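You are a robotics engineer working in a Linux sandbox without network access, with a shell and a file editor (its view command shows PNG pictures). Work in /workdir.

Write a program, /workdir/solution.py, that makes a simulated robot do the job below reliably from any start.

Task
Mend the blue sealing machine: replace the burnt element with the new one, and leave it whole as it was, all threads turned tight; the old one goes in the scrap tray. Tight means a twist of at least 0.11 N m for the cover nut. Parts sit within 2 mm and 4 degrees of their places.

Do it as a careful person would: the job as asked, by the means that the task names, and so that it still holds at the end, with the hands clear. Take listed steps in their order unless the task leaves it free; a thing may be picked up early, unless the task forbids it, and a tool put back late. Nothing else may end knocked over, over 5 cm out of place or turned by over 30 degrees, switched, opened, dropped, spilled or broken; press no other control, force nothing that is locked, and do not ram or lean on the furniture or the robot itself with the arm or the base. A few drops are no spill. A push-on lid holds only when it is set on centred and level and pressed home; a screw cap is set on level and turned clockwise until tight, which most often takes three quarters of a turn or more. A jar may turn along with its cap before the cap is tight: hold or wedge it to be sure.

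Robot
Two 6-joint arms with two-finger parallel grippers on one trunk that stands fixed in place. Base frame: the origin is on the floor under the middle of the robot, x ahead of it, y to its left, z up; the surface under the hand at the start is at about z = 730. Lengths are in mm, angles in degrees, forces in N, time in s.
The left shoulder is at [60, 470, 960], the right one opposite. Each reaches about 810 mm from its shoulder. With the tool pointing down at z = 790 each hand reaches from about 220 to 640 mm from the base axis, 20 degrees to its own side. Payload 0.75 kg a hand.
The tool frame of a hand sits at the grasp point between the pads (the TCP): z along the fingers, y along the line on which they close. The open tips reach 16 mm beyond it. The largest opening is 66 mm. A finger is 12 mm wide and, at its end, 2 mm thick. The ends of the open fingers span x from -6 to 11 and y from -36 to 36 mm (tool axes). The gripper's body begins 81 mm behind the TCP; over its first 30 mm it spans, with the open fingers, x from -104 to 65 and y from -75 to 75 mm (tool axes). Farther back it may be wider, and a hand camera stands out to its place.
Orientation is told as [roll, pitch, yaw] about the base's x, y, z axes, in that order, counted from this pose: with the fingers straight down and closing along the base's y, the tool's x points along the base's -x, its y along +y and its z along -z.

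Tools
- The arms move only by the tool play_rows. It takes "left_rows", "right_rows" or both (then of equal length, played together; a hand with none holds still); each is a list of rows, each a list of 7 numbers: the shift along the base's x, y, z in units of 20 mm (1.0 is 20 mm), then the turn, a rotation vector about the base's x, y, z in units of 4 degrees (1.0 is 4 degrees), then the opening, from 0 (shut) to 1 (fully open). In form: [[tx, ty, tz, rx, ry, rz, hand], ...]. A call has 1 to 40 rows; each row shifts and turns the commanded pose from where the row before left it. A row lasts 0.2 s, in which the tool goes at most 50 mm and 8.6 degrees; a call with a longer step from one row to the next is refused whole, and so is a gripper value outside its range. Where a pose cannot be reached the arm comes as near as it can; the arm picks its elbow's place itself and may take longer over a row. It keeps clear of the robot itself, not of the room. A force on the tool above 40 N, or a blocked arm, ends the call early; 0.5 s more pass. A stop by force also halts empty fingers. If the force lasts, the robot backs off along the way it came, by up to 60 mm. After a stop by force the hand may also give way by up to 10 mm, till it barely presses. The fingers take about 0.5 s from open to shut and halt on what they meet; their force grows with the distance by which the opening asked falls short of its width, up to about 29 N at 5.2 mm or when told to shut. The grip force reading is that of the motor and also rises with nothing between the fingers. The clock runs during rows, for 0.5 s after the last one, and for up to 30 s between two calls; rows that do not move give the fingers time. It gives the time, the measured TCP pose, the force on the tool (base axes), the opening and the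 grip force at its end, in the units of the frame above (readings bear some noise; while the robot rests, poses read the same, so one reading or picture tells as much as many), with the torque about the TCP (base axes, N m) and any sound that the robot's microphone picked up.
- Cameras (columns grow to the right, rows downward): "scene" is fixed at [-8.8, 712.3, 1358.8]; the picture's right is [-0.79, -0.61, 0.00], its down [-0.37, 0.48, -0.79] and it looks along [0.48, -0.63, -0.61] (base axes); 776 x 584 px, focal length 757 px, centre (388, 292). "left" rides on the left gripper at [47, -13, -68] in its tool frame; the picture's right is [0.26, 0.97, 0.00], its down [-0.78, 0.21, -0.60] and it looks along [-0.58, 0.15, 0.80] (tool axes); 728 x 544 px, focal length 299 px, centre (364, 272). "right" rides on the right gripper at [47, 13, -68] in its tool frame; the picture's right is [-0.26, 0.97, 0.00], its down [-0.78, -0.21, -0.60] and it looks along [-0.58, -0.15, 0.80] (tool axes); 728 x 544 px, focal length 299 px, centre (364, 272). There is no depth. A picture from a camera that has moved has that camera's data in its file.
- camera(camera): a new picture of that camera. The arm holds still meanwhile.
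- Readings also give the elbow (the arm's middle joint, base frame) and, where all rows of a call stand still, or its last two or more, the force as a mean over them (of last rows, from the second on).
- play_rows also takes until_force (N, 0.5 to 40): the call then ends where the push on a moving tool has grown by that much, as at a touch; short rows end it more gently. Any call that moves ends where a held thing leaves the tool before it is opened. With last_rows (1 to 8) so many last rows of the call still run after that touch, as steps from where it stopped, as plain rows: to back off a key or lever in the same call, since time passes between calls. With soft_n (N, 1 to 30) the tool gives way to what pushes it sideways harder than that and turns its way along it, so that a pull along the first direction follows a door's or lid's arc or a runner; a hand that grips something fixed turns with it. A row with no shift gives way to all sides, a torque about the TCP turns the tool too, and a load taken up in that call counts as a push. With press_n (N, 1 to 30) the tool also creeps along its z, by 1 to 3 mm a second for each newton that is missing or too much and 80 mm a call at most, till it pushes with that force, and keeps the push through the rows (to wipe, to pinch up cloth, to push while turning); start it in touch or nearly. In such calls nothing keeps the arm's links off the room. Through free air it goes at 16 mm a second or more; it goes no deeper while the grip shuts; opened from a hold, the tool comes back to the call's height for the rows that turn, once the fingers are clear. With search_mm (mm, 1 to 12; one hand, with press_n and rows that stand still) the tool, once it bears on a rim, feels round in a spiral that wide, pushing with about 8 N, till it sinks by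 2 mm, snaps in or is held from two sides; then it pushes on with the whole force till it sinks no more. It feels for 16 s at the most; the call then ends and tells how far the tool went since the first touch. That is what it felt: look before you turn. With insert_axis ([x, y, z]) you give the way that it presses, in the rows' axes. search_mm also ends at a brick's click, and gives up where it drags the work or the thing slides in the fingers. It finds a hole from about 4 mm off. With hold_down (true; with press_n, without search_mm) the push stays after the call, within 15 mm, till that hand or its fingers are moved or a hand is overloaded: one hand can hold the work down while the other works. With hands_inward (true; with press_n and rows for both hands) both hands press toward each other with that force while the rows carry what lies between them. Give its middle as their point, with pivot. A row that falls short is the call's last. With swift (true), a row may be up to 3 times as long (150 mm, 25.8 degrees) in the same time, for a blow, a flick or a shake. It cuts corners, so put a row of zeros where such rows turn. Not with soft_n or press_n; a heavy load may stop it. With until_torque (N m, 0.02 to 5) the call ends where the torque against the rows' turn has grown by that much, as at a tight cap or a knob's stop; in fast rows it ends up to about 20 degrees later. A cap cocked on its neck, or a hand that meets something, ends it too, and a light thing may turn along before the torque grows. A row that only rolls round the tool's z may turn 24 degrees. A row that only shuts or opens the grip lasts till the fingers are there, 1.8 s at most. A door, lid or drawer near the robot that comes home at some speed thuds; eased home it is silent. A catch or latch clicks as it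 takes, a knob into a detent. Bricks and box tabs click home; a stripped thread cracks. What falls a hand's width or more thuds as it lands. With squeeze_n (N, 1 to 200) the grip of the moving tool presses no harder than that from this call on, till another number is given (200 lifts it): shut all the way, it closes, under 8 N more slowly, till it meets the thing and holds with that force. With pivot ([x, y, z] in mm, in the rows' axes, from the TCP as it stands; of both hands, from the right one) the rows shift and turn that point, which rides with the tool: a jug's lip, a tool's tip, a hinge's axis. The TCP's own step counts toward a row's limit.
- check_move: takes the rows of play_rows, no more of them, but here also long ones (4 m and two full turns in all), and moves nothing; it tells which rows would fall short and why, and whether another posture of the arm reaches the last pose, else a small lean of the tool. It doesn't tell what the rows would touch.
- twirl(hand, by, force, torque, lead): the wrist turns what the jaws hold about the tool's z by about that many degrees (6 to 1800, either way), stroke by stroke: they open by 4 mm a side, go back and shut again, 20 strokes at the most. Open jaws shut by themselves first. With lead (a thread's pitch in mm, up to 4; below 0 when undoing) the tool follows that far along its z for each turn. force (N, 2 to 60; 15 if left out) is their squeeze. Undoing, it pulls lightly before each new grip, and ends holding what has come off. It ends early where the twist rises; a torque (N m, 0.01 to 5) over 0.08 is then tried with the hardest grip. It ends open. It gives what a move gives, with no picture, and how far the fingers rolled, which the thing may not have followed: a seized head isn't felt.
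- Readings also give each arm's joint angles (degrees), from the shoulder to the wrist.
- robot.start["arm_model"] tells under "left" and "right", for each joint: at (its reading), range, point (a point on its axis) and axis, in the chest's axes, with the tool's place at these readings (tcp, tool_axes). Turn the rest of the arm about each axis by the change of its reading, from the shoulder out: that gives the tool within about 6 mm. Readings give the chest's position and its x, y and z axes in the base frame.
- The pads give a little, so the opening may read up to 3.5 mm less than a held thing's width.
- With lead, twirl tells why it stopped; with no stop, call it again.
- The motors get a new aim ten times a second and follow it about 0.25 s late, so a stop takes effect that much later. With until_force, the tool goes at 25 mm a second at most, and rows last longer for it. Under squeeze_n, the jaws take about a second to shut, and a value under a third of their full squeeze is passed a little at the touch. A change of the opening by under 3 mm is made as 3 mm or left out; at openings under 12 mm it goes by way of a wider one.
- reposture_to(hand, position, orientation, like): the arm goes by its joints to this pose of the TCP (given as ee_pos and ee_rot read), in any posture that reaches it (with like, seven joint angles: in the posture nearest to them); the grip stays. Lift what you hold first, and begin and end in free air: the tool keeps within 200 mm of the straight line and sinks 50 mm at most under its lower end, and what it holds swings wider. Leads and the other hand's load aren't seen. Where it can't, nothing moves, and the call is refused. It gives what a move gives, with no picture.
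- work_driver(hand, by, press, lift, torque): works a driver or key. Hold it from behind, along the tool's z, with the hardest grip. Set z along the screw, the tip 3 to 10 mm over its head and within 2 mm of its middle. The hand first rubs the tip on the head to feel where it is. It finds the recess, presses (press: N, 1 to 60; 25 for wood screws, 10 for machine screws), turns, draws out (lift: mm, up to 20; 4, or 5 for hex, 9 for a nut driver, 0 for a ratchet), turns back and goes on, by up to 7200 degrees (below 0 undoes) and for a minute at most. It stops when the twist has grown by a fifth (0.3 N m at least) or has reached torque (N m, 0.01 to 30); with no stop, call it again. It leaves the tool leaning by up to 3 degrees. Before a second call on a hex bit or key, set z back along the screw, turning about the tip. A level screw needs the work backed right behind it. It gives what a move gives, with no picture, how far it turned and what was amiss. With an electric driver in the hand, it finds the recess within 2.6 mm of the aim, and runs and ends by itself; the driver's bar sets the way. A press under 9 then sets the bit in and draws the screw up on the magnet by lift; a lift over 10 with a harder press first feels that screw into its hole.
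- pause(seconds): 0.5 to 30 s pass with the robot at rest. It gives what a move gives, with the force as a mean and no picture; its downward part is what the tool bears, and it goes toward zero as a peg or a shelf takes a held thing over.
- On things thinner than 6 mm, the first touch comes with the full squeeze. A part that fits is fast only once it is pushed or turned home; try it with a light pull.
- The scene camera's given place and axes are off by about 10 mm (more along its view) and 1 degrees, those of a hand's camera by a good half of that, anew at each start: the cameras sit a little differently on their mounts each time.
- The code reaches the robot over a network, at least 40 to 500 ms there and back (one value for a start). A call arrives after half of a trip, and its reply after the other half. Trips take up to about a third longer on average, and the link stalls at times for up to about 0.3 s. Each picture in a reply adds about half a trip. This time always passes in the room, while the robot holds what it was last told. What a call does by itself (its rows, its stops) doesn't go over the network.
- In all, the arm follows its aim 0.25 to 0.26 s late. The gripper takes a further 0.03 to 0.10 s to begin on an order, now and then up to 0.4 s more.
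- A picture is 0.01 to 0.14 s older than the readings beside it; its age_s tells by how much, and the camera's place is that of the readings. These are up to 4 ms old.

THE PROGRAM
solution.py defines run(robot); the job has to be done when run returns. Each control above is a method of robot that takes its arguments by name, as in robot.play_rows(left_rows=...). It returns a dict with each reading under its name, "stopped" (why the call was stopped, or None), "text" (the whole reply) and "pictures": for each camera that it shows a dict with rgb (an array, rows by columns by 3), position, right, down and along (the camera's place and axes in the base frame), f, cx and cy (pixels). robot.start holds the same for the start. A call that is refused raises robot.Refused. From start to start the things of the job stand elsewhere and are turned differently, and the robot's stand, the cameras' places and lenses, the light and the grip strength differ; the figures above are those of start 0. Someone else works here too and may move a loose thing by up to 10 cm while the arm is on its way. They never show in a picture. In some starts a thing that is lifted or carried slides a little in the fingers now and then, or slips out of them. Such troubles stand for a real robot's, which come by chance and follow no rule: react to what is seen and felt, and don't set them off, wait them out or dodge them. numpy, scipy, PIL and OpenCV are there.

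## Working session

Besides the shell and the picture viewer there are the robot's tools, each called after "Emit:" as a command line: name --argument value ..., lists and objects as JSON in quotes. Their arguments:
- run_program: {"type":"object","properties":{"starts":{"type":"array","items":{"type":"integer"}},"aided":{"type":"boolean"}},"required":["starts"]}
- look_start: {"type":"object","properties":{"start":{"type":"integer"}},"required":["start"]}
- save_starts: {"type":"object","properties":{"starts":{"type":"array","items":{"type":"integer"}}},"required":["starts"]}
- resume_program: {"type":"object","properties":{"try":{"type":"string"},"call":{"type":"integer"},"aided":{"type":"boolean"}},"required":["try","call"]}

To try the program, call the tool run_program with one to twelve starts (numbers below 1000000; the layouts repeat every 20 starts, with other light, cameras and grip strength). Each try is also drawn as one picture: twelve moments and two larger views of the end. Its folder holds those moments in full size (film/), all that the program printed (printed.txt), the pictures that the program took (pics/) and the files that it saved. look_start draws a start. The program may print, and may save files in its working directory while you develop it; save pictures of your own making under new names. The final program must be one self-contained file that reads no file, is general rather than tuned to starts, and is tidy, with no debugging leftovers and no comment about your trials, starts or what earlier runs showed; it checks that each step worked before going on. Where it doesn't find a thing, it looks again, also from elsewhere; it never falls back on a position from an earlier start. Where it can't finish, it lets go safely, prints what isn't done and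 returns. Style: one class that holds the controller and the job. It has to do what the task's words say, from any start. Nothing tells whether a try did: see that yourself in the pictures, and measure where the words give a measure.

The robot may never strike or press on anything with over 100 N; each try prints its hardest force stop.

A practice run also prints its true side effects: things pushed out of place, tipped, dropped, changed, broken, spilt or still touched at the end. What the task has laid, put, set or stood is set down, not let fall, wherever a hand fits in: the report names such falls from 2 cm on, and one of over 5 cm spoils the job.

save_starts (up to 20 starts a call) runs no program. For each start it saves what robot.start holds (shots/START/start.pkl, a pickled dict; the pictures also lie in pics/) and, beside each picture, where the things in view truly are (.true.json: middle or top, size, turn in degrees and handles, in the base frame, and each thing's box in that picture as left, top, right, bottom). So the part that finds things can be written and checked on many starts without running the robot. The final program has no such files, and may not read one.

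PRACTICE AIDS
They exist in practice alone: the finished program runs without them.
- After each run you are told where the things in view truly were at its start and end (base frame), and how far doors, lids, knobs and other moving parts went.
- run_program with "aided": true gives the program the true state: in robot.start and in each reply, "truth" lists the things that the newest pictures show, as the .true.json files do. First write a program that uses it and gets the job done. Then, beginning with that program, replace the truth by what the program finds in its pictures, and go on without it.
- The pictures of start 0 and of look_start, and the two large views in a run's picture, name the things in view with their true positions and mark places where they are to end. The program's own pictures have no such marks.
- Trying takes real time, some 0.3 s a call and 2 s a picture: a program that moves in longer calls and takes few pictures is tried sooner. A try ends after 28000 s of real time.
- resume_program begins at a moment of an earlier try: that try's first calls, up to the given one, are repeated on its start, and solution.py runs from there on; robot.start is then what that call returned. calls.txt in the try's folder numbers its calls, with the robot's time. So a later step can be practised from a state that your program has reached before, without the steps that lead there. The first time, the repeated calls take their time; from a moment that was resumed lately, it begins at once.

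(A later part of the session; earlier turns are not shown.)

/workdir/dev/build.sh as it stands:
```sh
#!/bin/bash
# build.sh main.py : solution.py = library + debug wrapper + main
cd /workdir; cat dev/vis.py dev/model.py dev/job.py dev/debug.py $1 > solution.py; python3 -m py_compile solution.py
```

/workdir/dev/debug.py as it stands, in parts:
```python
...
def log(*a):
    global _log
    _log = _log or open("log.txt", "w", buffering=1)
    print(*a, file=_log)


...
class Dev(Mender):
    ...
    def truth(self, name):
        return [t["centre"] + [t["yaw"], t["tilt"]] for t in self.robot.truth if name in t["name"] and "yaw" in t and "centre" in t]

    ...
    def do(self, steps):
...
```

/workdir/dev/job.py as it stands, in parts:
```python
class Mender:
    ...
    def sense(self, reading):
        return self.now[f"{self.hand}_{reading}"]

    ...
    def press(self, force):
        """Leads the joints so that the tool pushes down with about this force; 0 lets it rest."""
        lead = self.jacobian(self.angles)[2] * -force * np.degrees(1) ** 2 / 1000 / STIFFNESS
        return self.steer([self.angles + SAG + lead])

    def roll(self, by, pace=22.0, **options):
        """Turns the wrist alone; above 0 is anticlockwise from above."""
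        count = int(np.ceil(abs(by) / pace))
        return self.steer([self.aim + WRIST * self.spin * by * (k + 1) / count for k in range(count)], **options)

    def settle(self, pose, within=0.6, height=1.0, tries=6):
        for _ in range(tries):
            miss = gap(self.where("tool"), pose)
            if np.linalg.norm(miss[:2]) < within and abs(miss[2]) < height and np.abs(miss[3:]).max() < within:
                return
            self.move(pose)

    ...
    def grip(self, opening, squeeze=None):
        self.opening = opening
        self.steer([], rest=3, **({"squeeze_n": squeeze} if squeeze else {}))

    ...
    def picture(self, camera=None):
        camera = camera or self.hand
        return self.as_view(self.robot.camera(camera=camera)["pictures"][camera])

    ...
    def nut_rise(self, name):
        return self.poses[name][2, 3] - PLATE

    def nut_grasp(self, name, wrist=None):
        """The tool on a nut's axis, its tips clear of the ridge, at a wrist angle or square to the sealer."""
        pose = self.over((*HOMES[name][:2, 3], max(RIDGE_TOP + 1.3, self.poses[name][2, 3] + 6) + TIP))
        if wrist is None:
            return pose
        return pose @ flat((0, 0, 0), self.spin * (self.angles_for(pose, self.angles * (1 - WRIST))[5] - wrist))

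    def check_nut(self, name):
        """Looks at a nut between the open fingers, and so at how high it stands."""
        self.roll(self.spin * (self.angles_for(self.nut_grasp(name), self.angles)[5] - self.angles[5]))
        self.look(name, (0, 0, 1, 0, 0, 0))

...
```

```bash
cd /workdir; cat dev/model.py; cat dev/m3.py; cat dev/m2.py; cat dev/debug.py
```

```text
# The sealer's frame lies on the work board under the middle of its body, y away from the hinge, z up.
# A part's frame lies in the middle of its underside, y along its length.
BOARD_Z = 740.0
DECK, PLATE, BED, STRIP = 57.0, 59.0, 63.0, 67.0
RIDGE_TOP, STUD_TOP, POST_TOP = 70.0, 71.5, 75.0
THREAD, PITCH = 7.0, 1.0
STUDS = [(-28.0, 42.0), (28.0, -42.0)]
POSTS = [(0.0, 88.0), (0.0, -88.0)]
NUTS, CAPS, ELEMENTS = ("nut 0", "nut 1"), ("cap 0", "cap 1"), ("old", "new")
HOMES = {**{nut: frame((*stud, PLATE)) for nut, stud in zip(NUTS, STUDS)},
         **{cap: frame((*post, STRIP)) for cap, post in zip(CAPS, POSTS)},
         "cover": frame((0, 0, DECK)), "old": frame((0, 0, BED)), "new": frame((0, 0, BED))}

BODY = box((-40, -135, 0), (40, 135, DECK), 4)
EYELETS = [lathe([(5.75, 3.9), (5.75, 4)], post, 24) for post in POSTS]
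TIP = 16.0
FINGER_END = np.array([(-2.15, 0.26, TIP), (7.75, 0.26, TIP), (8.15, 1.5, TIP), (-2.15, 1.5, TIP),
                       (-5.45, 0.26, -14), (10.25, 0.26, -14), (14.45, 13.75, -14), (-5.45, 13.75, -14)])
FINGER_ROOT = np.array([*FINGER_END[4:], (-20, 0.26, -60), (15, 0.26, -60), (27, 36, -45), (-11, 36, -45)])
FINGER_LINK = np.array(box((-14, 8, -70), (12, 62, -24)))
FINGERS = {"finger 0": -1, "finger 1": 1}
SHAPES = {
    "sealer": [
        solid(BODY, "blue", lambda x, y, z: (z > 8) & (abs(y) > 75)),
        solid(BODY, "blue", lambda x, y, z: (z > 8) & (abs(y) <= 75), hides=False, under=("cover",)),
        solid(box((-21, -137, DECK), (21, -115, 109))),
        solid(box((-16, -385, 86), (16, -115, 110))),
        solid(box((-51, -102, 18), (-40, -78, 42))),
        solid(box((-4.3, -98, BED - 1), (4.3, 98, BED)), "not blue", under=ELEMENTS),
        *(solid(lathe([(2.4, BED), (2.4, 72), (1.3, POST_TOP)], post, 20), "brown", lambda x, y, z: z > BED + 1,
                under=ELEMENTS, spacing=1) for post in POSTS),
        *(solid(lathe([(3, DECK), (3, STUD_TOP - 0.7), (2.3, STUD_TOP)], stud, 20), "not blue",
                lambda x, y, z: z > DECK + 3, under=("cover",), spacing=1) for stud in STUDS)],
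    "nut": [solid(lathe([(10.75, 3.8), (11.15, 4.3), (11.15, 15.3), (10.75, 16)]), "dark"),
            solid(lathe([(3.1, 15.9), (3.1, 16)], sides=20), "dark", hides=False, spacing=1)],
    "cap": [solid(lathe([(7.65, 0), (7.97, 13.7), (7.1, 15)]), "red")],
    "cover": [
        solid(box((-38, -70, 0), (38, 70, 2)), "grey", lambda x, y, z: (abs(x) > 13) & (abs(x) < 35)),
        solid(box((-38, -70, 0), (38, 70, 2)), "grey", lambda x, y, z: abs(x) > 37, hides=False, under=("cover",)),
        solid(box((-11, -70, 2), (11, 70, RIDGE_TOP - DECK)), "brown", lambda x, y, z: (z > 12.9) & (abs(y) < 69)),
        *(solid(lathe([(3.8, 0.9), (3.8, 1.1)], stud, 24), "not grey", hides=False, under=("cover",), spacing=1)
          for stud in STUDS)],
    "old": [solid(box((-7, -98, 0), (7, 98, 4)), "dark", under=("old",)),
            *(solid(eyelet, "yellow", hides=False, under=CAPS, spacing=1) for eyelet in EYELETS)],
    "new": [solid(box((-7, -98, 0), (7, 98, 4)), "grey"),
            *(solid(eyelet, "brown", hides=False, under=CAPS, spacing=1) for eyelet in EYELETS)],
    "tray": [solid([p for x in (-30, 30) for y in (-115, 115) for p in lathe([(10, 0), (10, 22)], (x, y), 16)],
                   "yellow", lambda x, y, z: z > 21, hides=False)],
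    **{finger: [solid(FINGER_END * (1, side, 1), "dark", lambda x, y, z: (z > -13.9) & ((x > 0) | (abs(y) < 0.3))),
                solid(FINGER_ROOT * (1, side, 1)), solid(FINGER_LINK * (1, side, 1))] for finger, side in FINGERS.items()},
}
MARKS = {
    "whole sealer": [("blue", dots((-30, -18, 18, 30), (-105, -85, 80, 95, 110, 125), DECK)),
                     ("blue", dots((-12, 12), (-135, -150, -165, -180), 100)),
                     ("not blue", dots((-20, 0, 20), (-50, -25, 0, 25, 50), 65) + dots((0,), (230, 260), 65)),
                     ("red", dots((0,), (-88, 88), 78))],
    "sealer": [("blue", dots((-34, -20, 20, 34), (-108, -90, 80, 104, 128), DECK)), ("not blue", rim(50, 145, DECK))],
    "nut": [("grey", lathe([(7, 16)], sides=12)), ("not grey", lathe([(21, 16)], sides=16))],
    "cap": [("red", lathe([(4, 15)], sides=8)), ("not red", lathe([(17, 15)], sides=16))],
    "cover": [("grey", dots((-33, -18, 18, 33), range(-64, 65, 16), 2)), ("not grey", rim(45, 77, 2)),
              ("brown", dots((-6, 6), range(-64, 65, 16), 13))],
    "old": [("not wood", dots((-3, 3), range(-75, 76, 15), 4)), ("not grey", rim(13, 105, 4)),
            ("yellow", dots((-4, 4), (-88, 88), 4))],
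    "new": [("grey", dots((-3, 3), range(-75, 76, 15), 4)), ("not grey", dots((-13, 13), range(-90, 91, 20), 4)),
            ("grey", dots((-3, 3), (-78, 78), 4)), ("not grey", dots((-3, 3), (-104, -88, 88, 104), 4))],
    "tray": [("yellow", rim(32, 117, 20)), ("not yellow", rim(50, 135, 20))],
}
WOOD = np.array([168.0, 148.0, 112.0])

# For each kind of part: the grasp point in its frame, its width and the opening to come with.
GRIPS = {"nut": ((2, 0, 22), 22.5, 32), "cap": ((0, 0, 19), 16, 27), "cover": ((0, 0, 21), 22, 34),
         "old": ((0, 0, 13.5), 14, 26), "new": ((0, 48, 13.5), 14, 26)}
# Heights of a part's underside: where it meets the tips of its pins, and where it comes to rest on them.
SEATS = {"nut": (STUD_TOP, PLATE + THREAD), "cap": (POST_TOP, STRIP), "cover": (STUD_TOP, DECK), "new": (POST_TOP, BED)}
TRAVEL_Z = 145.0
REACH = (260.0, 560.0)

# The arm: which of the seven readings are joints, and per joint its dead band (degrees),
# the lead that bears the arm's weight (degrees) and its stiffness (N m a radian).
DOWN = np.diag([-1.0, 1.0, -1.0])
JOINTS = [0, 1, 3, 4, 5, 6]
FRICTION = np.array([0.22, 0.65, 0.35, 0.25, 0.12, 0.42])
SAG = np.array([0.0, -0.68, -0.5, 0.0, 0.0, 0.0])
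STIFFNESS = np.array([43.0, 265.0, 250.0, 10.0, 37.0, 10.4])
WRIST = np.eye(6)[5]
STILL = np.zeros(6)


def kind(name):
    return name if name in SHAPES else name.split()[0]


def upright(position, yaw=0.0):
    """Pose of the tool pointing straight down."""
    return flat(position, yaw) @ frame(axes=DOWN)


def finger_points():
    """Points over the outside of one finger."""
    return np.vstack([corners[:4] + share * (corners[4:] - corners[:4])
                      for corners in (FINGER_END, FINGER_ROOT) for share in np.linspace(0, 1, 9)])


PALM = np.array(dots(np.linspace(-104, 65, 12), np.linspace(-75, 75, 11), -81))
FOOTPRINTS = {"sealer": (40, 135), "nut": (12, 12), "cap": (8, 8), "cover": (38, 70), "old": (7, 98),
              "new": (7, 98), "tray": (40, 125)}

# How far a body may be from where it is believed to be: mm along, and degrees about, its own axes.
LEVEL = (0, 0, 1.2, 0.3, 0.3, 0)
SLID = (2.5, 2.5, 0, 0, 0, 1.0)
LOOSE = {"nut": (3, 3, 0.3, 0, 0, 0), "cap": (3, 3, 0.3, 0, 0, 0), "cover": (3, 3, 0.3, 0, 0, 1.5),
         "old": (3, 3, 1, 0, 0, 1.5), "new": (3, 3, 1, 0, 0, 1.5), "tray": (4, 4, 0.3, 0, 0, 2)}
HELD = {"nut": (2, 0.3, 1, 0, 0, 0), "cap": (2, 0.3, 1, 0, 0, 0), "cover": (0.5, 2, 1, 1, 0.3, 0.5),
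        "new": (0.5, 2, 1, 1, 0.3, 0.5)}
LOOKOUTS = [(-90, 60), (-10, 240), (-110, -330), (-110, -130), (-110, 260), (70, 100), (70, -150)]
class X(Dev):
    def fit_new(m):
        m.poses["new"]=flat((-115,110,14))
        m.pick("new"); m.look("new"); m.insert("new"); log(m.truth("new el"),m.truth("blue"))
        m.release("new","sealer",m.where("sealer")@HOMES["new"])
        m.look("new",(0.4,0.4,1,1,0,0.2),view=m.view_from(m.where("sealer")[:3,3],140)); log(m.truth("new el"),m.truth("blue"))
    def fit_cap(m,name):
        m.pick(name); m.look(name); m.insert(name); log(m.truth("terminal"),m.truth("blue"))
        for f in (14,20,24):
            m.press(f); log("   press",f,gap(HOMES[name],m.on_sealer(name)))
        m.release(name,"sealer",m.where("sealer")@HOMES[name]); m.look(name,(0.3,0.3,2,0,0,0)); log(m.truth("terminal"),m.truth("blue"))
    def fit_cover(m):
        name="cover"
        m.travel(m.over((0,20,135),-90),66.0); m.look()
        m.pick(name); m.look(name); m.insert(name); log(m.truth("non-st"),m.truth("blue"))
        m.release(name,"sealer",m.where("sealer")@HOMES[name])
        m.look(name,(1,1,1,0.5,0.5,0.6),view=m.view_from(m.where("sealer")[:3,3],140)); log(m.truth("non-st"),m.truth("blue"))
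    def fit_nut(m,name):
        m.pick(name); m.look(name); m.insert(name); log(m.truth("cover nut"),m.truth("blue"))
        m.press(0); m.grip(30); m.attach(name,"sealer",m.where("sealer")@raised(HOMES[name],THREAD))
        m.check_nut(name); log(m.truth("cover nut"),m.truth("blue"))
    def down(m,name):
        for k in range(6):
            m.stroke(name,-1,8,6); m.check_nut(name); log("   rise",m.nut_rise(name),m.truth("cover nut"),m.truth("blue"))
def run(robot):
    m=X(robot,'013_start7/scrap')
    m.do([("fit_new",),("fit_cap","cap 0"),("fit_cap","cap 1"),("fit_cover",),("fit_nut","nut 0"),("down","nut 0")])
def run(robot):
    m=Dev(robot)
    m.do([("calibrate",),("locate","tray"),("locate","new"),("unscrew","nut 0"),("park","nut 0"),("unscrew","nut 1"),("park","nut 1"),("park","cover"),("park","cap 0"),("park","cap 1"),("scrap",)])


import os as _os
import pickle as _pickle
import traceback as _traceback
from PIL import Image as _Image
np.set_printoptions(precision=2, suppress=True, linewidth=200)
_log = None


def log(*a):
    global _log
    _log = _log or open("log.txt", "w", buffering=1)
    print(*a, file=_log)


class Counted:
    def __init__(self, robot, calls=0):
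        self._robot, self.calls, self.start, self.Refused = robot, calls, robot.start, robot.Refused
        self.truth = {}

    def __getattr__(self, name):
        def call(**k):
            self.calls += 1
            reply = getattr(self._robot, name)(**k)
            if reply.get("truth"):
                self.truth = reply["truth"]
            skip = ("stops so far", "t:", "left_", "right_", "chest", "left joints", "right joints")
            text = " | ".join(l for l in reply["text"].split("\n") if l.strip() and not l.startswith(skip))
            if text and name != "camera":
                log(f"   [{self.calls}] {text[:300]}")
            return reply
        return call


def draw(view, bodies, placed, scale=2):
    image = cv2.resize(view["rgb"], None, fx=scale, fy=scale, interpolation=cv2.INTER_CUBIC).clip(0, 255).astype(np.uint8)
    scene = [(s, p) for b, p in zip(bodies, placed) for s in b]
    for shape, pose in scene:
        if shape["colour"]:
            for p in outline(view, shape, pose, scene)[1]:
                cv2.circle(image, tuple(np.rint(((p + .5) * scale - .5) * 16).astype(int)), 10, (0, 255, 0), -1, cv2.LINE_AA, 4)
    return image


class Dev(Mender):
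    shots = 0
    trace = False

    def __init__(self, robot, state=None):
        if state is None:
            super().__init__(Counted(robot))
        else:
            d = _pickle.load(open("/workdir/runs/" + state + ".pkl", "rb"))
            self.__dict__.update(d["state"])
            self.robot = Counted(robot, d.get("calls", 0))
            Dev.shots = d.get("shots", 0)

    def truth(self, name):
        return [t["centre"] + [t["yaw"], t["tilt"]] for t in self.robot.truth if name in t["name"] and "yaw" in t and "centre" in t]

    def say(self, tag=""):
        tool = self.where("tool")
        rel = inverse(self.where("sealer")) @ tool
        log(f"{tag} [{self.robot.calls}] t={self.now['t']} p={rel[:3, 3]} yaw={yaw_of(rel):.1f} tilt={np.degrees(rel[:2, 2])} F={self.sense('contact_force')} M={self.sense('moment')} w={self.sense('width')} g={self.sense('gripper_force')} lag={self.aim - self.angles - SAG}")

    def steer(self, aims, rest=2, **options):
        stopped = super().steer(aims, rest, **options)
        if "sealer" in self.poses and hasattr(self, "angles"):
            self.say("      .")
        return stopped

    def state(self):
        state = {k: v for k, v in self.__dict__.items() if k not in ("robot", "now")}
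        state["now"] = {k: v for k, v in self.now.items() if k not in ("pictures", "truth")}
        return state

    def dump(self, name, **more):
        _pickle.dump({"state": self.state(), "calls": self.robot.calls, "shots": Dev.shots, **more}, open(name + ".pkl", "wb"))

    def checkpoint(self, name):
        self.dump(name)
        log("== checkpoint", name, self.robot.calls, self.now["t"])

    def keep(self, view, **more):
        Dev.shots += 1
        slim = {k: v for k, v in view.items() if k not in ("rgb", "soft")}
        jpg = cv2.imencode(".jpg", view["rgb"].clip(0, 255).astype(np.uint8), [cv2.IMWRITE_JPEG_QUALITY, 96, cv2.IMWRITE_JPEG_SAMPLING_FACTOR, cv2.IMWRITE_JPEG_SAMPLING_FACTOR_444])[1]
        self.dump(f"look{Dev.shots:03d}", view=slim, jpg=jpg, truth=self.robot.truth, **more)

    def debug(self, view, doubts, bodies, placed, x, covariance, shares, lengths):
        self.keep(view, doubts=doubts, x=x, placed=placed)
        steps = x.reshape(-1, 6)
        log(f"look {Dev.shots} [{self.robot.calls}]", " ".join(f"{n}:{shares[n]:.2f}{s[np.array(doubts[n]) > 0]}" for n, s in zip(doubts, steps)), f"len={lengths[:, 0].sum():.0f}")

    def debug_spot(self, name, view, best):
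        self.keep(view, spot=(name, best))
        log(f"spot {Dev.shots} [{self.robot.calls}] {name} {best[0]:.2f}", best[1] is not None and (best[1][:3, 3], yaw_of(best[1])))

    def do(self, steps):
        for step, *arguments in steps:
            tag = "_".join([step, *arguments]).replace(" ", "")
            log("== step", tag)
            try:
                getattr(self, step)(*arguments)
            except Exception as error:
                log(_traceback.format_exc())
                print("FAILED", tag, repr(error))
                return False
            self.checkpoint(tag)
        return True
```

```bash
cd /workdir; cat dev/vis.py; cat dev/lk.py
```

```text
import itertools

import cv2
import numpy as np
from scipy.spatial import ConvexHull
from scipy.spatial.transform import Rotation


def turn(vector):
    """Rotation matrix of a rotation vector in degrees."""
    return Rotation.from_rotvec(vector, degrees=True).as_matrix()


def turn_vector(matrix):
    return Rotation.from_matrix(matrix).as_rotvec(degrees=True)


def frame(position=(0, 0, 0), axes=None):
    pose = np.eye(4)
    pose[:3, 3] = position
    if axes is not None:
        pose[:3, :3] = axes
    return pose


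def nudge(step):
    """Pose of a six-vector: a shift in mm and a rotation vector in degrees."""
    return frame(step[:3], turn(step[3:]))


def gap(start, end):
    """The shift and the turn that lead from one pose to another."""
    return np.r_[end[:3, 3] - start[:3, 3], turn_vector(end[:3, :3] @ start[:3, :3].T)]


def between(start, end, share):
    step = gap(start, end) * share
    return frame(start[:3, 3] + step[:3], turn(step[3:]) @ start[:3, :3])


def flat(position, yaw=0.0):
    return frame(position, turn((0, 0, yaw)))


def yaw_of(pose):
    return np.degrees(np.arctan2(-pose[0, 1], pose[1, 1]))


def raised(pose, height):
    return frame((0, 0, height)) @ pose


def inverse(pose):
    return frame(-pose[:3, :3].T @ pose[:3, 3], pose[:3, :3].T)


def apply(pose, points):
    return np.asarray(points, float) @ pose[:3, :3].T + pose[:3, 3]


def unit(vectors):
    return vectors / np.maximum(np.linalg.norm(vectors, axis=-1, keepdims=True), 1e-12)


def solid(corners, colour=None, keep=None, hides=True, under=(), spacing=1.5):
    """A convex shape: its faces, and points along its edges that may show as its outline.

    The outline is an edge of the colour, where keep(x, y, z) holds and no part named in under covers it.
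    """
    corners = np.asarray(corners, float)
    hull = ConvexHull(corners)
    samples = []
    for face, neighbours in enumerate(hull.neighbors):
        for k, other in enumerate(neighbours):
            first, second = hull.equations[face, :3], hull.equations[other, :3]
            if other < face or first @ second > 1 - 1e-7:
                continue
            a, b = corners[np.delete(hull.simplices[face], k)]
            length = np.linalg.norm(b - a)
            count = int(np.ceil(length / spacing))
            for t in (np.arange(count) + 0.5) / count:
                samples.append([*(a + t * (b - a)), *((b - a) / length), *first, *second, length / count / spacing])
    samples = np.array(samples)
    samples = samples[samples[:, 12] > 0.05]
    if keep is not None:
        samples = samples[keep(*samples[:, :3].T)]
    return {"planes": np.unique(hull.equations.round(6), axis=0), "samples": samples,
            "colour": colour, "hides": hides, "under": under}


def box(low, high, radius=0.0):
    low, high = np.array(low, float) + radius, np.array(high, float) - radius
    arc = np.radians(np.linspace(0, 90, 5))
    octant = np.array([[np.cos(a) * np.cos(b), np.sin(a) * np.cos(b), np.sin(b)] for a in arc for b in arc])
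    signs = np.array([[x, y, z] for x in (-1, 1) for y in (-1, 1) for z in (-1, 1)])
    points = [np.where(sign < 0, low, high) + radius * octant * sign for sign in signs]
    return np.unique(np.vstack(points).round(6), axis=0)


def lathe(profile, at=(0, 0), sides=40):
    angles = np.arange(sides) * 2 * np.pi / sides
    return [[at[0] + r * np.cos(a), at[1] + r * np.sin(a), z] for r, z in profile for a in angles]


def project(view, points):
    return points[..., :2] / np.maximum(points[..., 2:], 1e-3) * view["f"] + view["centre"]


def rays(view, pixels):
    flat = (np.asarray(pixels, float) - view["centre"]) / view["f"]
    return np.concatenate([flat, np.ones_like(flat[..., :1])], axis=-1)


def hidden(shape, pose, points):
    """Which of the points (camera frame) lie behind or within the shape."""
    back = inverse(pose)
    eye, normals, offsets = back[:3, 3], shape["planes"][:, :3], shape["planes"][:, 3]
    rate = (apply(back, points) - eye) @ normals.T
    rate[np.abs(rate) < 1e-9] = 1e-9
    cross = -(normals @ eye + offsets) / rate
    enter = np.where(rate < 0, cross, 0).max(axis=1)
    leave = np.where(rate > 0, cross, 1).min(axis=1)
    return np.maximum(enter, 0) < np.minimum(leave, 1)


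def outline(view, shape, pose, scene):
    """The visible outline of a shape: body points, pixels, outward normals and weights."""
    s = shape["samples"]
    sight = inverse(pose)[:3, 3] - s[:, :3]
    s = s[((s[:, 6:9] * sight).sum(1) > 0) != ((s[:, 9:12] * sight).sum(1) > 0)]
    points = apply(pose, s[:, :3])
    pixels = project(view, points)
    inside = (points[:, 2] > 10) & (pixels > 5).all(1) & (pixels < view["size"] - 6).all(1)
    s, points, pixels = s[inside], points[inside], pixels[inside]
    along = project(view, points + 0.1 * s[:, 3:6] @ pose[:3, :3].T) - pixels
    normals = unit(along[:, ::-1] * [1, -1])
    plane = np.cross(points, s[:, 3:6] @ pose[:3, :3].T)
    plane *= np.sign((plane * ((s[:, 6:9] + s[:, 9:12]) @ pose[:3, :3].T)).sum(1))[:, None]
    normals *= np.sign((normals * plane[:, :2]).sum(1))[:, None]
    weights = s[:, 12] * np.minimum(np.linalg.norm(along, axis=1) * 4, 1)
    seen = np.ones(len(s), bool)
    for side in (-3, 3):
        probes = rays(view, pixels + side * normals) * (points[:, 2:] * 0.975 - 1)
        for other, other_pose in scene:
            if other is not shape and other["hides"] and seen.any():
                seen[seen] = ~hidden(other, other_pose, probes[seen])
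    return s[seen, :3], pixels[seen], normals[seen], weights[seen]


def shade(rgb, colour):
    """How much pixels look like a colour; a step of 1 is a clear edge."""
    if colour.startswith("not "):
        return 1 - shade(rgb, colour[4:])
    r, g, b = np.moveaxis(rgb, -1, 0)
    total = r + g + b + 25
    if colour == "dark":
        return -np.log(np.maximum(r, b) + 15) / 0.55
    if colour == "wood":
        return np.minimum(shade(rgb, "brown") * 2, 1) * shade(rgb, "not yellow") * shade(rgb, "not red")
    return np.clip({"blue": (b - r) / total / 0.17,
                    "red": ((r - g) / total - 0.12) / 0.16,
                    "yellow": ((g - b) / total - 0.11) / 0.07,
                    "brown": ((r - b) / total - 0.03) / 0.1,
                    "grey": (0.11 - np.abs(r - b) / total) / 0.07}[colour], 0, 1)


def pixels_at(image, pixels):
    return cv2.remap(image, pixels.clip(-9, 9999).astype(np.float32), None, cv2.INTER_LINEAR,
                     borderMode=cv2.BORDER_REPLICATE)


def find_edges(view, pixels, normals, colour, reach):
    """Distance along each normal to the edge of the colour, and how clear that edge is."""
    steps = np.arange(-2 * reach - 8, 2 * reach + 9) / 2
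    across = normals[:, None, ::-1] * [1, -1]
    grid = pixels[:, None] + steps[None, :, None] * normals[:, None]
    profile = sum(pixels_at(view["rgb"], grid + side * across) for side in (-1, 0, 1)) / 3
    sums = np.cumsum(shade(profile, colour), axis=1)
    middle = np.arange(8, len(steps) - 8)
    drop = (sums[:, middle - 1] - sums[:, middle - 6] - sums[:, middle + 5] + sums[:, middle]) / 5
    best = np.argmax(drop * np.exp(-0.5 * (steps[middle] / (1.2 * reach)) ** 2), axis=1)
    rows = np.arange(len(pixels))[:, None]
    clear = drop[rows[:, 0], best]
    at = middle[best]
    for _ in range(2):
        window = profile[rows, at[:, None] + np.arange(-4, 5)]
        change = np.diff(window, axis=1)
        rate = np.maximum((change * (window[:, -1:] - window[:, :1])).sum(2), 0) ** 2 + 1e-9
        offsets = steps[at] + (rate * np.arange(-3.5, 4)).sum(1) / rate.sum(1) / 2
        at = np.clip(np.rint((offsets - steps[0]) * 2).astype(int), 4, len(steps) - 5)
    return offsets, np.clip((clear - 0.2) / 0.4, 0, 1)


def best_step(view, shapes, scene, pivot, doubt):
    """The step of a frame, on a grid as wide as the doubt, that lays the shapes in it best on edges."""
    pitches = np.maximum(np.array(doubt) / 4, 1.0)
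    counts = (2.5 * np.array(doubt) / pitches).astype(int)
    steps = np.array(list(itertools.product(*(range(-n, n + 1) for n in counts)))) * pitches
    turns, score = turn(steps[:, 3:]), np.full(len(steps), 1e-3)
    for shape, pose in shapes:
        points, _, normals, weights = (values[::3] for values in outline(view, shape, pose, scene))
        if len(points):
            moved = apply(inverse(pivot) @ pose, points) @ turns.transpose(0, 2, 1) + steps[:, None, :3]
            pixels = project(view, apply(pivot, moved))
            inner, outer = (shade(pixels_at(view["soft"], pixels + side * normals), shape["colour"])
                            for side in (-3, 3))
            score += np.clip(inner - outer, 0, 1) @ weights
    return steps[np.argmax(score * np.exp(-0.01 * ((steps / np.maximum(doubt, 0.1)) ** 2).sum(1)))]


def fit(view, bodies, poses, start, covariance, reaches):
    """Lays the outlines of bodies on the edges of a picture.

    poses(x) gives each body's pose in the camera frame; x is expected at zero with this covariance.
    Returns x, its new covariance, and for each body the length of outline expected and found.
    """
    x, known = start, np.linalg.inv(covariance)
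    for reach in reaches:
        placed = poses(x)
        moved = [poses(x + step) for step in 1e-3 * np.eye(len(x))]
        scene = [(shape, pose) for body, pose in zip(bodies, placed) for shape in body]
        edges = []
        for index, body in enumerate(bodies):
            for shape in (shape for shape in body if shape["colour"]):
                points, pixels, normals, lengths = outline(view, shape, placed[index], scene)
                if len(points):
                    gaps, clear = find_edges(view, pixels, normals, shape["colour"], reach)
                    shifts = np.array([project(view, apply(other[index], points)) - pixels for other in moved])
                    slopes = (shifts * normals).sum(2).T / 1e-3
                    edges.append((gaps, slopes, lengths, lengths * clear, np.full(len(gaps), index)))
        if not edges:
            return start, covariance, np.zeros((len(bodies), 2))
        gaps, slopes, lengths, weights, owners = map(np.concatenate, zip(*edges))
        step, scale = np.zeros(len(x)), max(0.7, reach / 4)
        for _ in range(8):
            trust = weights / (1 + ((gaps - slopes @ step) / scale) ** 2) ** 1.5 / scale
            information = known + slopes.T @ (slopes * trust[:, None])
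            step = np.linalg.solve(information, slopes.T @ (trust * gaps) - known @ x)
        x = x + step
    found = weights * (np.abs(gaps - slopes @ step) < 1.3)
    return x, np.linalg.inv(information), np.c_[np.bincount(owners, lengths, len(bodies)),
                                                np.bincount(owners, found, len(bodies))]


def grid_around(centre, radius, cell):
    line = np.arange(-(radius // cell), radius // cell + 1) * cell
    return np.stack(np.meshgrid(centre[0] + line, centre[1] + line, indexing="ij"), axis=-1)


def match_marks(view, camera, marks, places, height, yaws, screens=()):
    """How well a picture shows a thing's marks of colour at each yaw and each place of a square grid.

    A mark is a colour and level points in the thing's frame. What the screens hide counts as not shown.
    """
    cell, size = places[1, 0, 0] - places[0, 0, 0], len(places)
    margin = int(max(np.linalg.norm(np.array(points)[:, :2], axis=1).max() for _, points in marks) / cell) + 2
    wide = grid_around(places[size // 2, size // 2], (size // 2 + margin + 0.5) * cell, cell)
    scores = np.ones((len(yaws), size, size), np.float32)
    for colour, points in marks:
        spots = apply(inverse(camera), np.dstack([wide, np.full(wide.shape[:2], height + points[0][2])]))
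        pixels = project(view, spots)
        shown = (spots[..., 2] > 10) & (pixels > 0).all(-1) & (pixels < view["size"] - 1).all(-1)
        for shape, pose in screens:
            shown[shown] = ~hidden(shape, pose, spots[shown])
        plan = shade(pixels_at(view["soft"], pixels), colour) * shown
        for score, yaw in zip(scores, yaws):
            corners = np.rint(apply(flat((0, 0, 0), yaw), points)[:, :2] / cell).astype(int) + margin
            share = sum(plan[i:i + size, j:j + size] for i, j in corners) / len(points)
            score *= (0.05 + 0.95 * share) ** (1 / len(marks))
    return scores


def dots(xs, ys, z):
    return [(x, y, z) for x in xs for y in ys]


def rim(x, y, z):
    """Points round a rectangle, as many on its ends as on its sides."""
    shares = np.linspace(-0.85, 0.85, 7)
    return dots((-x, x), shares * y, z) + dots(shares * x, (-y, y), z)
# offline helper: load looks, redraw, refit
import sys, pickle, glob
for _f in ('vis','model','job','debug'): exec(open(f'/workdir/dev/{_f}.py').read())
from PIL import Image
def log(*a): print(*a)
def load(run,k):
    run=glob.glob(f'/workdir/runs/{run}')[0]
    d=pickle.load(open(f'{run}/look{k:03d}.pkl','rb'))
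    rgb=cv2.imdecode(d['jpg'],1).astype(np.float32); d['view'].update(rgb=rgb,soft=cv2.GaussianBlur(rgb,(0,0),1.2))
    m=Mender.__new__(Mender); m.__dict__.update(d['state']); d['m']=m
    return d
def render(d,scale=1):
    m=d['m']
    if 'spot' in d:
        name,(score,pose)=d['spot']
        im=draw(d['view'],[SHAPES[kind(name)]],[inverse(m.where('camera'))@pose],scale) if pose is not None else draw(d['view'],[],[],scale)
    else:
        im=draw(d['view'],[m.shapes(n,m.owner(n,d['doubts'])) for n in m.bodies()],d['placed'],scale)
    cv2.putText(im,str(d['shots']),(8,im.shape[0]-10),0,.8,(255,255,0),2)
    return im
def save(ims,cols,f='/tmp/a.png',sc=1):
    ims=[cv2.resize(i,None,fx=sc,fy=sc,interpolation=cv2.INTER_AREA) for i in ims] if sc!=1 else ims
    h=max(i.shape[0] for i in ims);w=max(i.shape[1] for i in ims)
    W=np.zeros((h*((len(ims)+cols-1)//cols),w*cols,3),np.uint8)
    for j,i in enumerate(ims): W[j//cols*h:j//cols*h+i.shape[0],j%cols*w:j%cols*w+i.shape[1]]=i
    Image.fromarray(W).save(f)
if __name__=='__main__':
    # lk.py cols scale [crop=x0,y0,x1,y1] run:k,k,k ...
    cols,sc=int(sys.argv[1]),float(sys.argv[2]); ims=[]; crop=None
    for a in sys.argv[3:]:
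        if a.startswith('crop='): crop=list(map(int,a[5:].split(','))); continue
        run,ks=a.split(':')
        for k in ks.split(','):
            s=max(1,int(np.ceil(sc))); d=load(run,int(k)); im=render(d,s)
            if crop: im=im[crop[1]*s:crop[3]*s,crop[0]*s:crop[2]*s].copy(); cv2.putText(im,k,(8,im.shape[0]-10),0,.8,(255,255,0),2)
            ims.append(im)
    save(ims,cols,sc=sc/s)
```

```bash
cd /workdir; ls runs; ls runs/024_start7 | head -80; grep -vE "^      \." runs/024_start7/log.txt | tail -50; tail -30 runs/024_start7/printed.txt; nproc; free -g
```

```text
002_start1
003_start0
003_start4
003_start7
004_start0
005_start0
006_start0
006_start5
007_start0
008_start0
009_start0
009_start12
009_start16
009_start3
009_start7
009_start8
010_start0
011_start0
012_start0
013_start12
013_start7
014_start7
015_start7
016_start7
017_start7
018_start7
019_start7
020_start7
021_start7
022_start7
023_start7
024_start7
calls.txt
down_nut0.pkl
film
film.png
fit_cap_cap0.pkl
fit_cap_cap1.pkl
fit_cover.pkl
fit_new.pkl
fit_nut_nut0.pkl
log.txt
look069.pkl
look070.pkl
look071.pkl
look072.pkl
look073.pkl
look074.pkl
look075.pkl
look076.pkl
look077.pkl
look078.pkl
look079.pkl
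look080.pkl
look081.pkl
look082.pkl
look083.pkl
look084.pkl
look085.pkl
look086.pkl
look087.pkl
look088.pkl
look089.pkl
look090.pkl
look091.pkl
look092.pkl
look093.pkl
look094.pkl
look095.pkl
look096.pkl
look097.pkl
look098.pkl
look099.pkl
look100.pkl
look101.pkl
look102.pkl
look103.pkl
look104.pkl
look105.pkl
look106.pkl
look107.pkl
look108.pkl
look109.pkl
look110.pkl
pics
printed.txt
solution.py
== step fit_cover
look 90 [441] board:0.00[-0.7  -0.25 -0.49] sealer:0.93[ 0.92 -0.    0.09] len=436
look 91 [444] board:0.00[ 0.03 -0.06 -0.39] sealer:0.00[0. 0. 0.] cover:0.96[ 0.06 -0.14  0.    0.05] len=244
look 92 [446] board:0.00[-0.59  0.08  0.65] sealer:0.00[0. 0. 0.] cover:0.85[ 0.21  0.24 -0.04  0.01] len=232
look 93 [449] board:0.00[-0.5   0.11  0.66] sealer:0.00[0. 0. 0.] cover:0.82[-0.17 -0.08 -0.03 -0.09] len=230
look 94 [451] board:0.00[-0.1   0.15  0.64] sealer:0.00[0. 0. 0.] cover:0.76[ 0.13 -0.09 -0.01 -0.  ] len=217
look 95 [454] board:0.00[-0.  0.  0.] sealer:0.00[0. 0. 0.] cover:0.72[ 0.21  0.18  0.25 -0.52  0.26 -0.17] len=206
look 96 [456] board:0.00[-0.3  -0.23  0.14] sealer:0.13[-0.74  1.33  0.17] cover:0.84[-0.23 -0.3  -0.29  0.49  0.15 -1.09] len=217
   touch [ 0.82  1.65 14.28  0.11 -0.37  0.  ]
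   nudge [ 0.88  1.7  14.22  0.42 -0.17 -0.  ]
   nudge [ 0.91  1.68 14.21  0.41 -0.26 -0.1 ]
   nudge [ 0.83  1.49 14.18  0.21 -0.36 -0.1 ]
   nudge [ 0.69  1.41 14.19  0.21 -0.27  0.  ]
   nudge [-1.3  -1.38  9.91 -0.2   0.52 -0.11]
   down [-1.41 -1.73 -0.1  -0.03  0.29 -0.08]
[[426.0, -161.0, 803.0, -88.0, 0]] [[422.0, -160.0, 794.0, -88.0, 0]]
look 97 [472] board:0.00[-0.06 -0.07  0.06] sealer:0.66[-0.29  0.24 -0.1 ] cover:1.00[-1.04 -1.24 -0.38  0.15  0.02  0.18] len=458
[[426.0, -161.0, 803.0, -88.0, 0]] [[422.0, -160.0, 794.0, -88.0, 0]]
== checkpoint fit_cover 472 865.0
== step fit_nut_nut0
look 98 [474] board:0.00[-0.09 -0.22  0.13] sealer:0.74[-0.04 -0.45 -0.49] nut 0:0.88[-2.    0.76  0.03] len=226
look 99 [476] board:0.00[ 0.43 -0.06  0.18] sealer:0.05[-1.09  0.    0.28] nut 0:0.89[-0.25 -0.18  0.09] len=129
look 100 [479] board:0.00[0.55 0.02 0.05] sealer:0.00[0. 0. 0.] nut 0:0.89[ 0.12 -0.15  0.03] len=79
look 101 [482] board:0.00[1.27 0.01 0.16] sealer:0.00[0. 0. 0.] nut 0:0.78[-0.75  0.33  0.08] len=76
look 102 [485] board:0.00[0. 0. 0.] sealer:0.00[0. 0. 0.] nut 0:0.83[ 0.27  0.02 -0.52] len=59
look 103 [487] board:0.00[0.36 0.12 0.12] sealer:0.71[-0.17  0.    0.46] nut 0:0.86[ 0.12 -0.03 -0.15] len=238
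   touch [ 2.74 -1.38 12.12 -0.15 -0.12 -0.12]
   nudge [ 3.47 -0.4  12.31  0.14 -0.31 -0.42]
   nudge [ 2.11  0.65 12.32  0.54 -0.52 -0.13]
   nudge [-1.16  0.66 10.43  0.06 -0.14  0.76]
   nudge [-0.96  0.11  7.84 -0.17  0.07  0.06]
   down [-0.94  0.25  6.65 -0.08  0.08 -0.25]
[[397.0, -119.0, 813.0, 32.0, 0], [277.0, -170.0, 748.0, 98.0, 0]] [[422.0, -160.0, 794.0, -88.0, 0]]
look 104 [500] board:0.00[ 0.68 -0.18 -0.18] sealer:0.67[-0.58 -0.15 -0.14] nut 0:0.68[0.25] len=205
[[397.0, -119.0, 813.0, 32.0, 0], [277.0, -170.0, 748.0, 98.0, 0]] [[422.0, -160.0, 794.0, -88.0, 0]]
== checkpoint fit_nut_nut0 500 906.1
== step down_nut0
look 105 [512] board:0.00[ 0.6  -0.14 -0.18] sealer:0.73[-0.3  -0.01 -0.02] nut 0:0.65[-0.85] len=199
   rise 6.395870743226297 [[397.0, -119.0, 813.0, 63.0, 0], [277.0, -170.0, 748.0, 98.0, 0]] [[422.0, -160.0, 794.0, -88.0, 0]]
look 106 [524] board:0.00[ 0.3  -0.13 -0.2 ] sealer:0.68[-0.53 -0.03  0.3 ] nut 0:0.65[-0.98] len=203
   rise 5.419232154711963 [[396.0, -119.0, 812.0, 98.0, 0], [277.0, -170.0, 748.0, 98.0, 0]] [[421.0, -160.0, 794.0, -88.0, 0]]
look 107 [536] board:0.00[ 0.49 -0.14 -0.21] sealer:0.69[-0.17  0.11 -0.02] nut 0:0.64[-0.69] len=200
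   rise 4.725961091025205 [[396.0, -119.0, 811.0, 130.0, 0], [277.0, -170.0, 748.0, 98.0, 0]] [[421.0, -160.0, 794.0, -88.0, 0]]
look 108 [547] board:0.00[ 0.34 -0.19 -0.1 ] sealer:0.67[-0.25 -0.21  0.07] nut 0:0.60[-0.82] len=203
   rise 3.9024688222795376 [[396.0, -119.0, 810.0, 165.0, 0], [277.0, -170.0, 748.0, 98.0, 0]] [[421.0, -160.0, 794.0, -88.0, 0]]
look 109 [559] board:0.00[ 0.42 -0.06 -0.18] sealer:0.72[0.51 0.24 0.12] nut 0:0.58[-1.26] len=205
   rise 2.641647285720339 [[396.0, -119.0, 809.0, -129.0, 0], [277.0, -170.0, 748.0, 98.0, 0]] [[421.0, -160.0, 794.0, -88.0, 0]]
look 110 [571] board:0.00[ 0.33 -0.06 -0.16] sealer:0.72[ 0.17 -0.11 -0.03] nut 0:0.54[-0.88] len=198
   rise 1.7651467269429872 [[396.0, -119.0, 808.0, -81.0, 0], [277.0, -170.0, 748.0, 98.0, 0]] [[421.0, -160.0, 794.0, -88.0, 0]]
== checkpoint down_nut0 571 1031.7
2
               total        used        free      shared  buff/cache   available
Mem:               3           0           3           0           0           3
Swap:              0           0           0
```

View /workdir/start0/pics/000_scene.png

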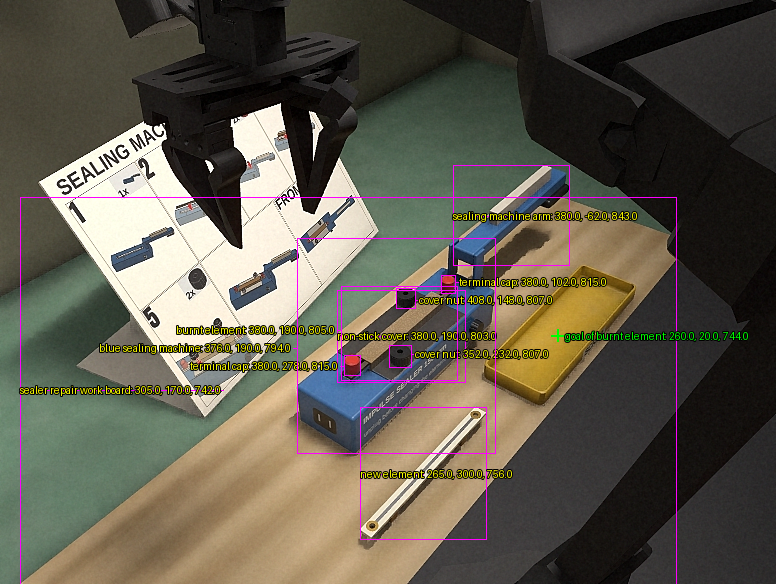

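```bash
cd /workdir; cat > dev/m4.py <<'EOF'
class X(Dev):
    def tr(m):
        m.picture()
        return m.truth("cover nut")[0], m.truth("blue")
    def lagw(m): return (m.aim-m.angles)[5]*m.spin
    def light(m,name,squeeze):
        way=-1
        start = -165 * way * m.spin
        m.roll(m.spin * (start - m.angles[5]))
        m.settle(m.nut_grasp(name, start), tries=4)
        m.grip(0, squeeze); m.press(6)
        log("   gripped", m.sense("width"), m.sense("gripper_force"), m.tr())
        for k in range(11):
            m.roll(-30)
            log("   k",k,f"lag={m.lagw():.2f}","M",m.sense("moment"),"w",m.sense("width"),m.tr())
        m.press(0); m.grip(30); m.check_nut(name); log("   rise",m.nut_rise(name),m.tr())
    def test(m,name):
        m.light(name,8); m.light(name,8)
def run(robot):
    m=X(robot,'024_start7/down_nut0')
    m.do([("test","nut 0")])
EOF
dev/build.sh dev/m4.py; grep -n "" runs/024_start7/calls.txt | tail -3; grep -A14 "step unscrew_nut0" runs/013_start7/log.txt | cut -c1-230
```

```text
569:569 1029.4 s play_rows
570:570 1031.7 s play_rows
571:571 1031.8 s camera
== step unscrew_nut0
      . [28] t=70.2 p=[  7.26   0.96 145.23] yaw=0.4 tilt=[-0.15 -0.19] F=[-9.0, -6.7, -1.2] M=[0.03, -0.13, -0.09] w=66.0 g=0.1
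look 15 [29] board:0.00[-0.31  0.06 -0.01] sealer:0.92[ 0.5  -0.29 -0.08] len=403
      . [30] t=73.5 p=[-27.2   41.97 102.03] yaw=-0.7 tilt=[0.08 0.15] F=[1.9, 1.0, 3.2] M=[-0.01, 0.1, 0.07] w=33.9 g=0.0
look 16 [31] board:0.00[0.12 0.06 0.24] sealer:0.63[-0.64 -0.05  0.13] len=202
      . [32] t=75.3 p=[-29.22  41.21  83.34] yaw=-0.4 tilt=[-0.22  0.04] F=[1.1, 1.9, 1.9] M=[-0.11, 0.03, -0.06] w=33.9 g=0.0
      . [33] t=76.6 p=[-29.2   41.2   81.43] yaw=0.2 tilt=[-0.2   0.05] F=[-5.7, -5.7, 1.2] M=[0.07, -0.05, -0.08] w=33.9 g=0.2
      . [34] t=77.9 p=[-27.16  40.63  82.55] yaw=0.2 tilt=[ 0.19 -0.45] F=[-5.7, -7.5, 0.3] M=[0.08, 0.0, 0.08] w=33.9 g=0.1
      . [35] t=79.2 p=[-28.01  42.28  82.83] yaw=-0.1 tilt=[-0.12  0.05] F=[2.3, 2.8, -1.9] M=[-0.11, 0.05, 0.0] w=33.9 g=0.0
      . [36] t=80.7 p=[-28.02  42.18  82.92] yaw=-0.1 tilt=[-0.12 -0.05] F=[2.4, 2.4, -0.5] M=[-0.08, 0.08, 0.05] w=20.7 g=32.8
      . [37] t=83.8 p=[-27.82  41.89  83.13] yaw=59.7 tilt=[-0.17  0.01] F=[-2.0, -2.0, -0.9] M=[-0.1, -0.27, -0.06] w=20.7 g=32.7
      . [38] t=85.3 p=[-28.64  42.13  83.96] yaw=59.7 tilt=[-0.45 -0.06] F=[-3.0, -4.2, -1.3] M=[0.05, -0.11, -0.06] w=25.8 g=0.0
      . [39] t=89.2 p=[-26.24  42.12  84.97] yaw=-0.2 tilt=[ 0.38 -0.06] F=[7.1, 5.5, -2.9] M=[0.08, 0.01, 0.08] w=25.8 g=0.0
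      . [40] t=90.7 p=[-26.23  42.2   84.87] yaw=-0.2 tilt=[0.48 0.04] F=[8.6, 7.7, -3.0] M=[-0.07, 0.08, 0.09] w=29.7 g=0.0
      . [41] t=92.9 p=[-26.98  41.42  88.71] yaw=-118.5 tilt=[ 0.22 -0.93] F=[-2.3, -4.4, -1.2] M=[-0.01, 0.01, 0.09] w=29.7 g=0.0
```

Emit:
resume_program --try "024_start7" --call 571 --aided true

```text
start 7: the program ran to its end; ended at 1106 s after 69 calls; force stops 0; side effects: none; picture: runs/025_start7/film.png
truly, at the start (base frame, mm): new element middle [315.0, -50.0, 756.0], turned -90.0 degrees; non-stick cover middle [430.0, -160.0, 803.0], turned -90.0 degrees; terminal cap middle [430.0, -72.0, 815.0], turned -90.0 degrees; terminal cap middle [430.0, -248.0, 815.0], turned -90.0 degrees; cover nut middle [402.0, -118.0, 807.0], turned -90.0 degrees; cover nut middle [458.0, -202.0, 807.0], turned -90.0 degrees; burnt element middle [430.0, -160.0, 805.0], turned -90.0 degrees; scrap tray top [310.0, -330.0, 744.0], turned -90.0 degrees; sealing machine arm middle [430.0, -412.0, 843.0], turned to 178.0 degrees (shut 0.0, open 178.0); blue sealing machine middle [426.0, -160.0, 794.0], turned -90.0 degrees; sealer repair work board middle [355.0, -180.0, 742.0], turned -90.0 degrees; scrap tray middle [310.0, -330.0, 751.0], turned -90.0 degrees; sealer repair leaflet middle [673.0, -128.0, 863.0], turned -95.0 degrees
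truly, at the end (base frame, mm): new element middle [421.0, -161.0, 805.0], turned -86.0 degrees; non-stick cover middle [421.0, -161.0, 803.0], turned -87.0 degrees; terminal cap middle [414.0, -73.0, 815.0], turned -75.0 degrees; terminal cap middle [428.0, -248.0, 815.0], turned -86.0 degrees; cover nut middle [390.0, -121.0, 807.0], turned 16.0 degrees; cover nut middle [277.0, -170.0, 748.0], turned 98.0 degrees; burnt element middle [310.0, -330.0, 746.0], turned -90.0 degrees; scrap tray top [310.0, -330.0, 744.0], turned -90.0 degrees; blue sealing machine middle [416.0, -161.0, 794.0], turned -86.0 degrees; sealer repair work board middle [355.0, -180.0, 742.0], turned -90.0 degrees; scrap tray middle [310.0, -330.0, 751.0], turned -90.0 degrees; sealer repair leaflet middle [673.0, -128.0, 863.0], turned -95.0 degrees; sealing machine arm middle [440.0, -412.0, 843.0], turned to 178.0 degrees (shut 0.0, open 178.0); kitchen scale tare button middle [514.0, 445.0, 779.0], slid to -0.0 (shut 0.0, open 2.0); marker pen middle [510.0, 630.0, 769.0], turned -172.0 degrees; kitchen scale middle [600.0, 500.0, 769.0], turned -90.0 degrees
truly, parts that move: sealing machine arm turns from 0 (shut) to 178 (open) degrees: 178 at the start, 178 to 178 on the way, 178 at the end; kitchen scale tare button slides from 0 (shut) to 2 (open) mm: -0 at the start, -0 to -0 on the way, -0 at the end
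```

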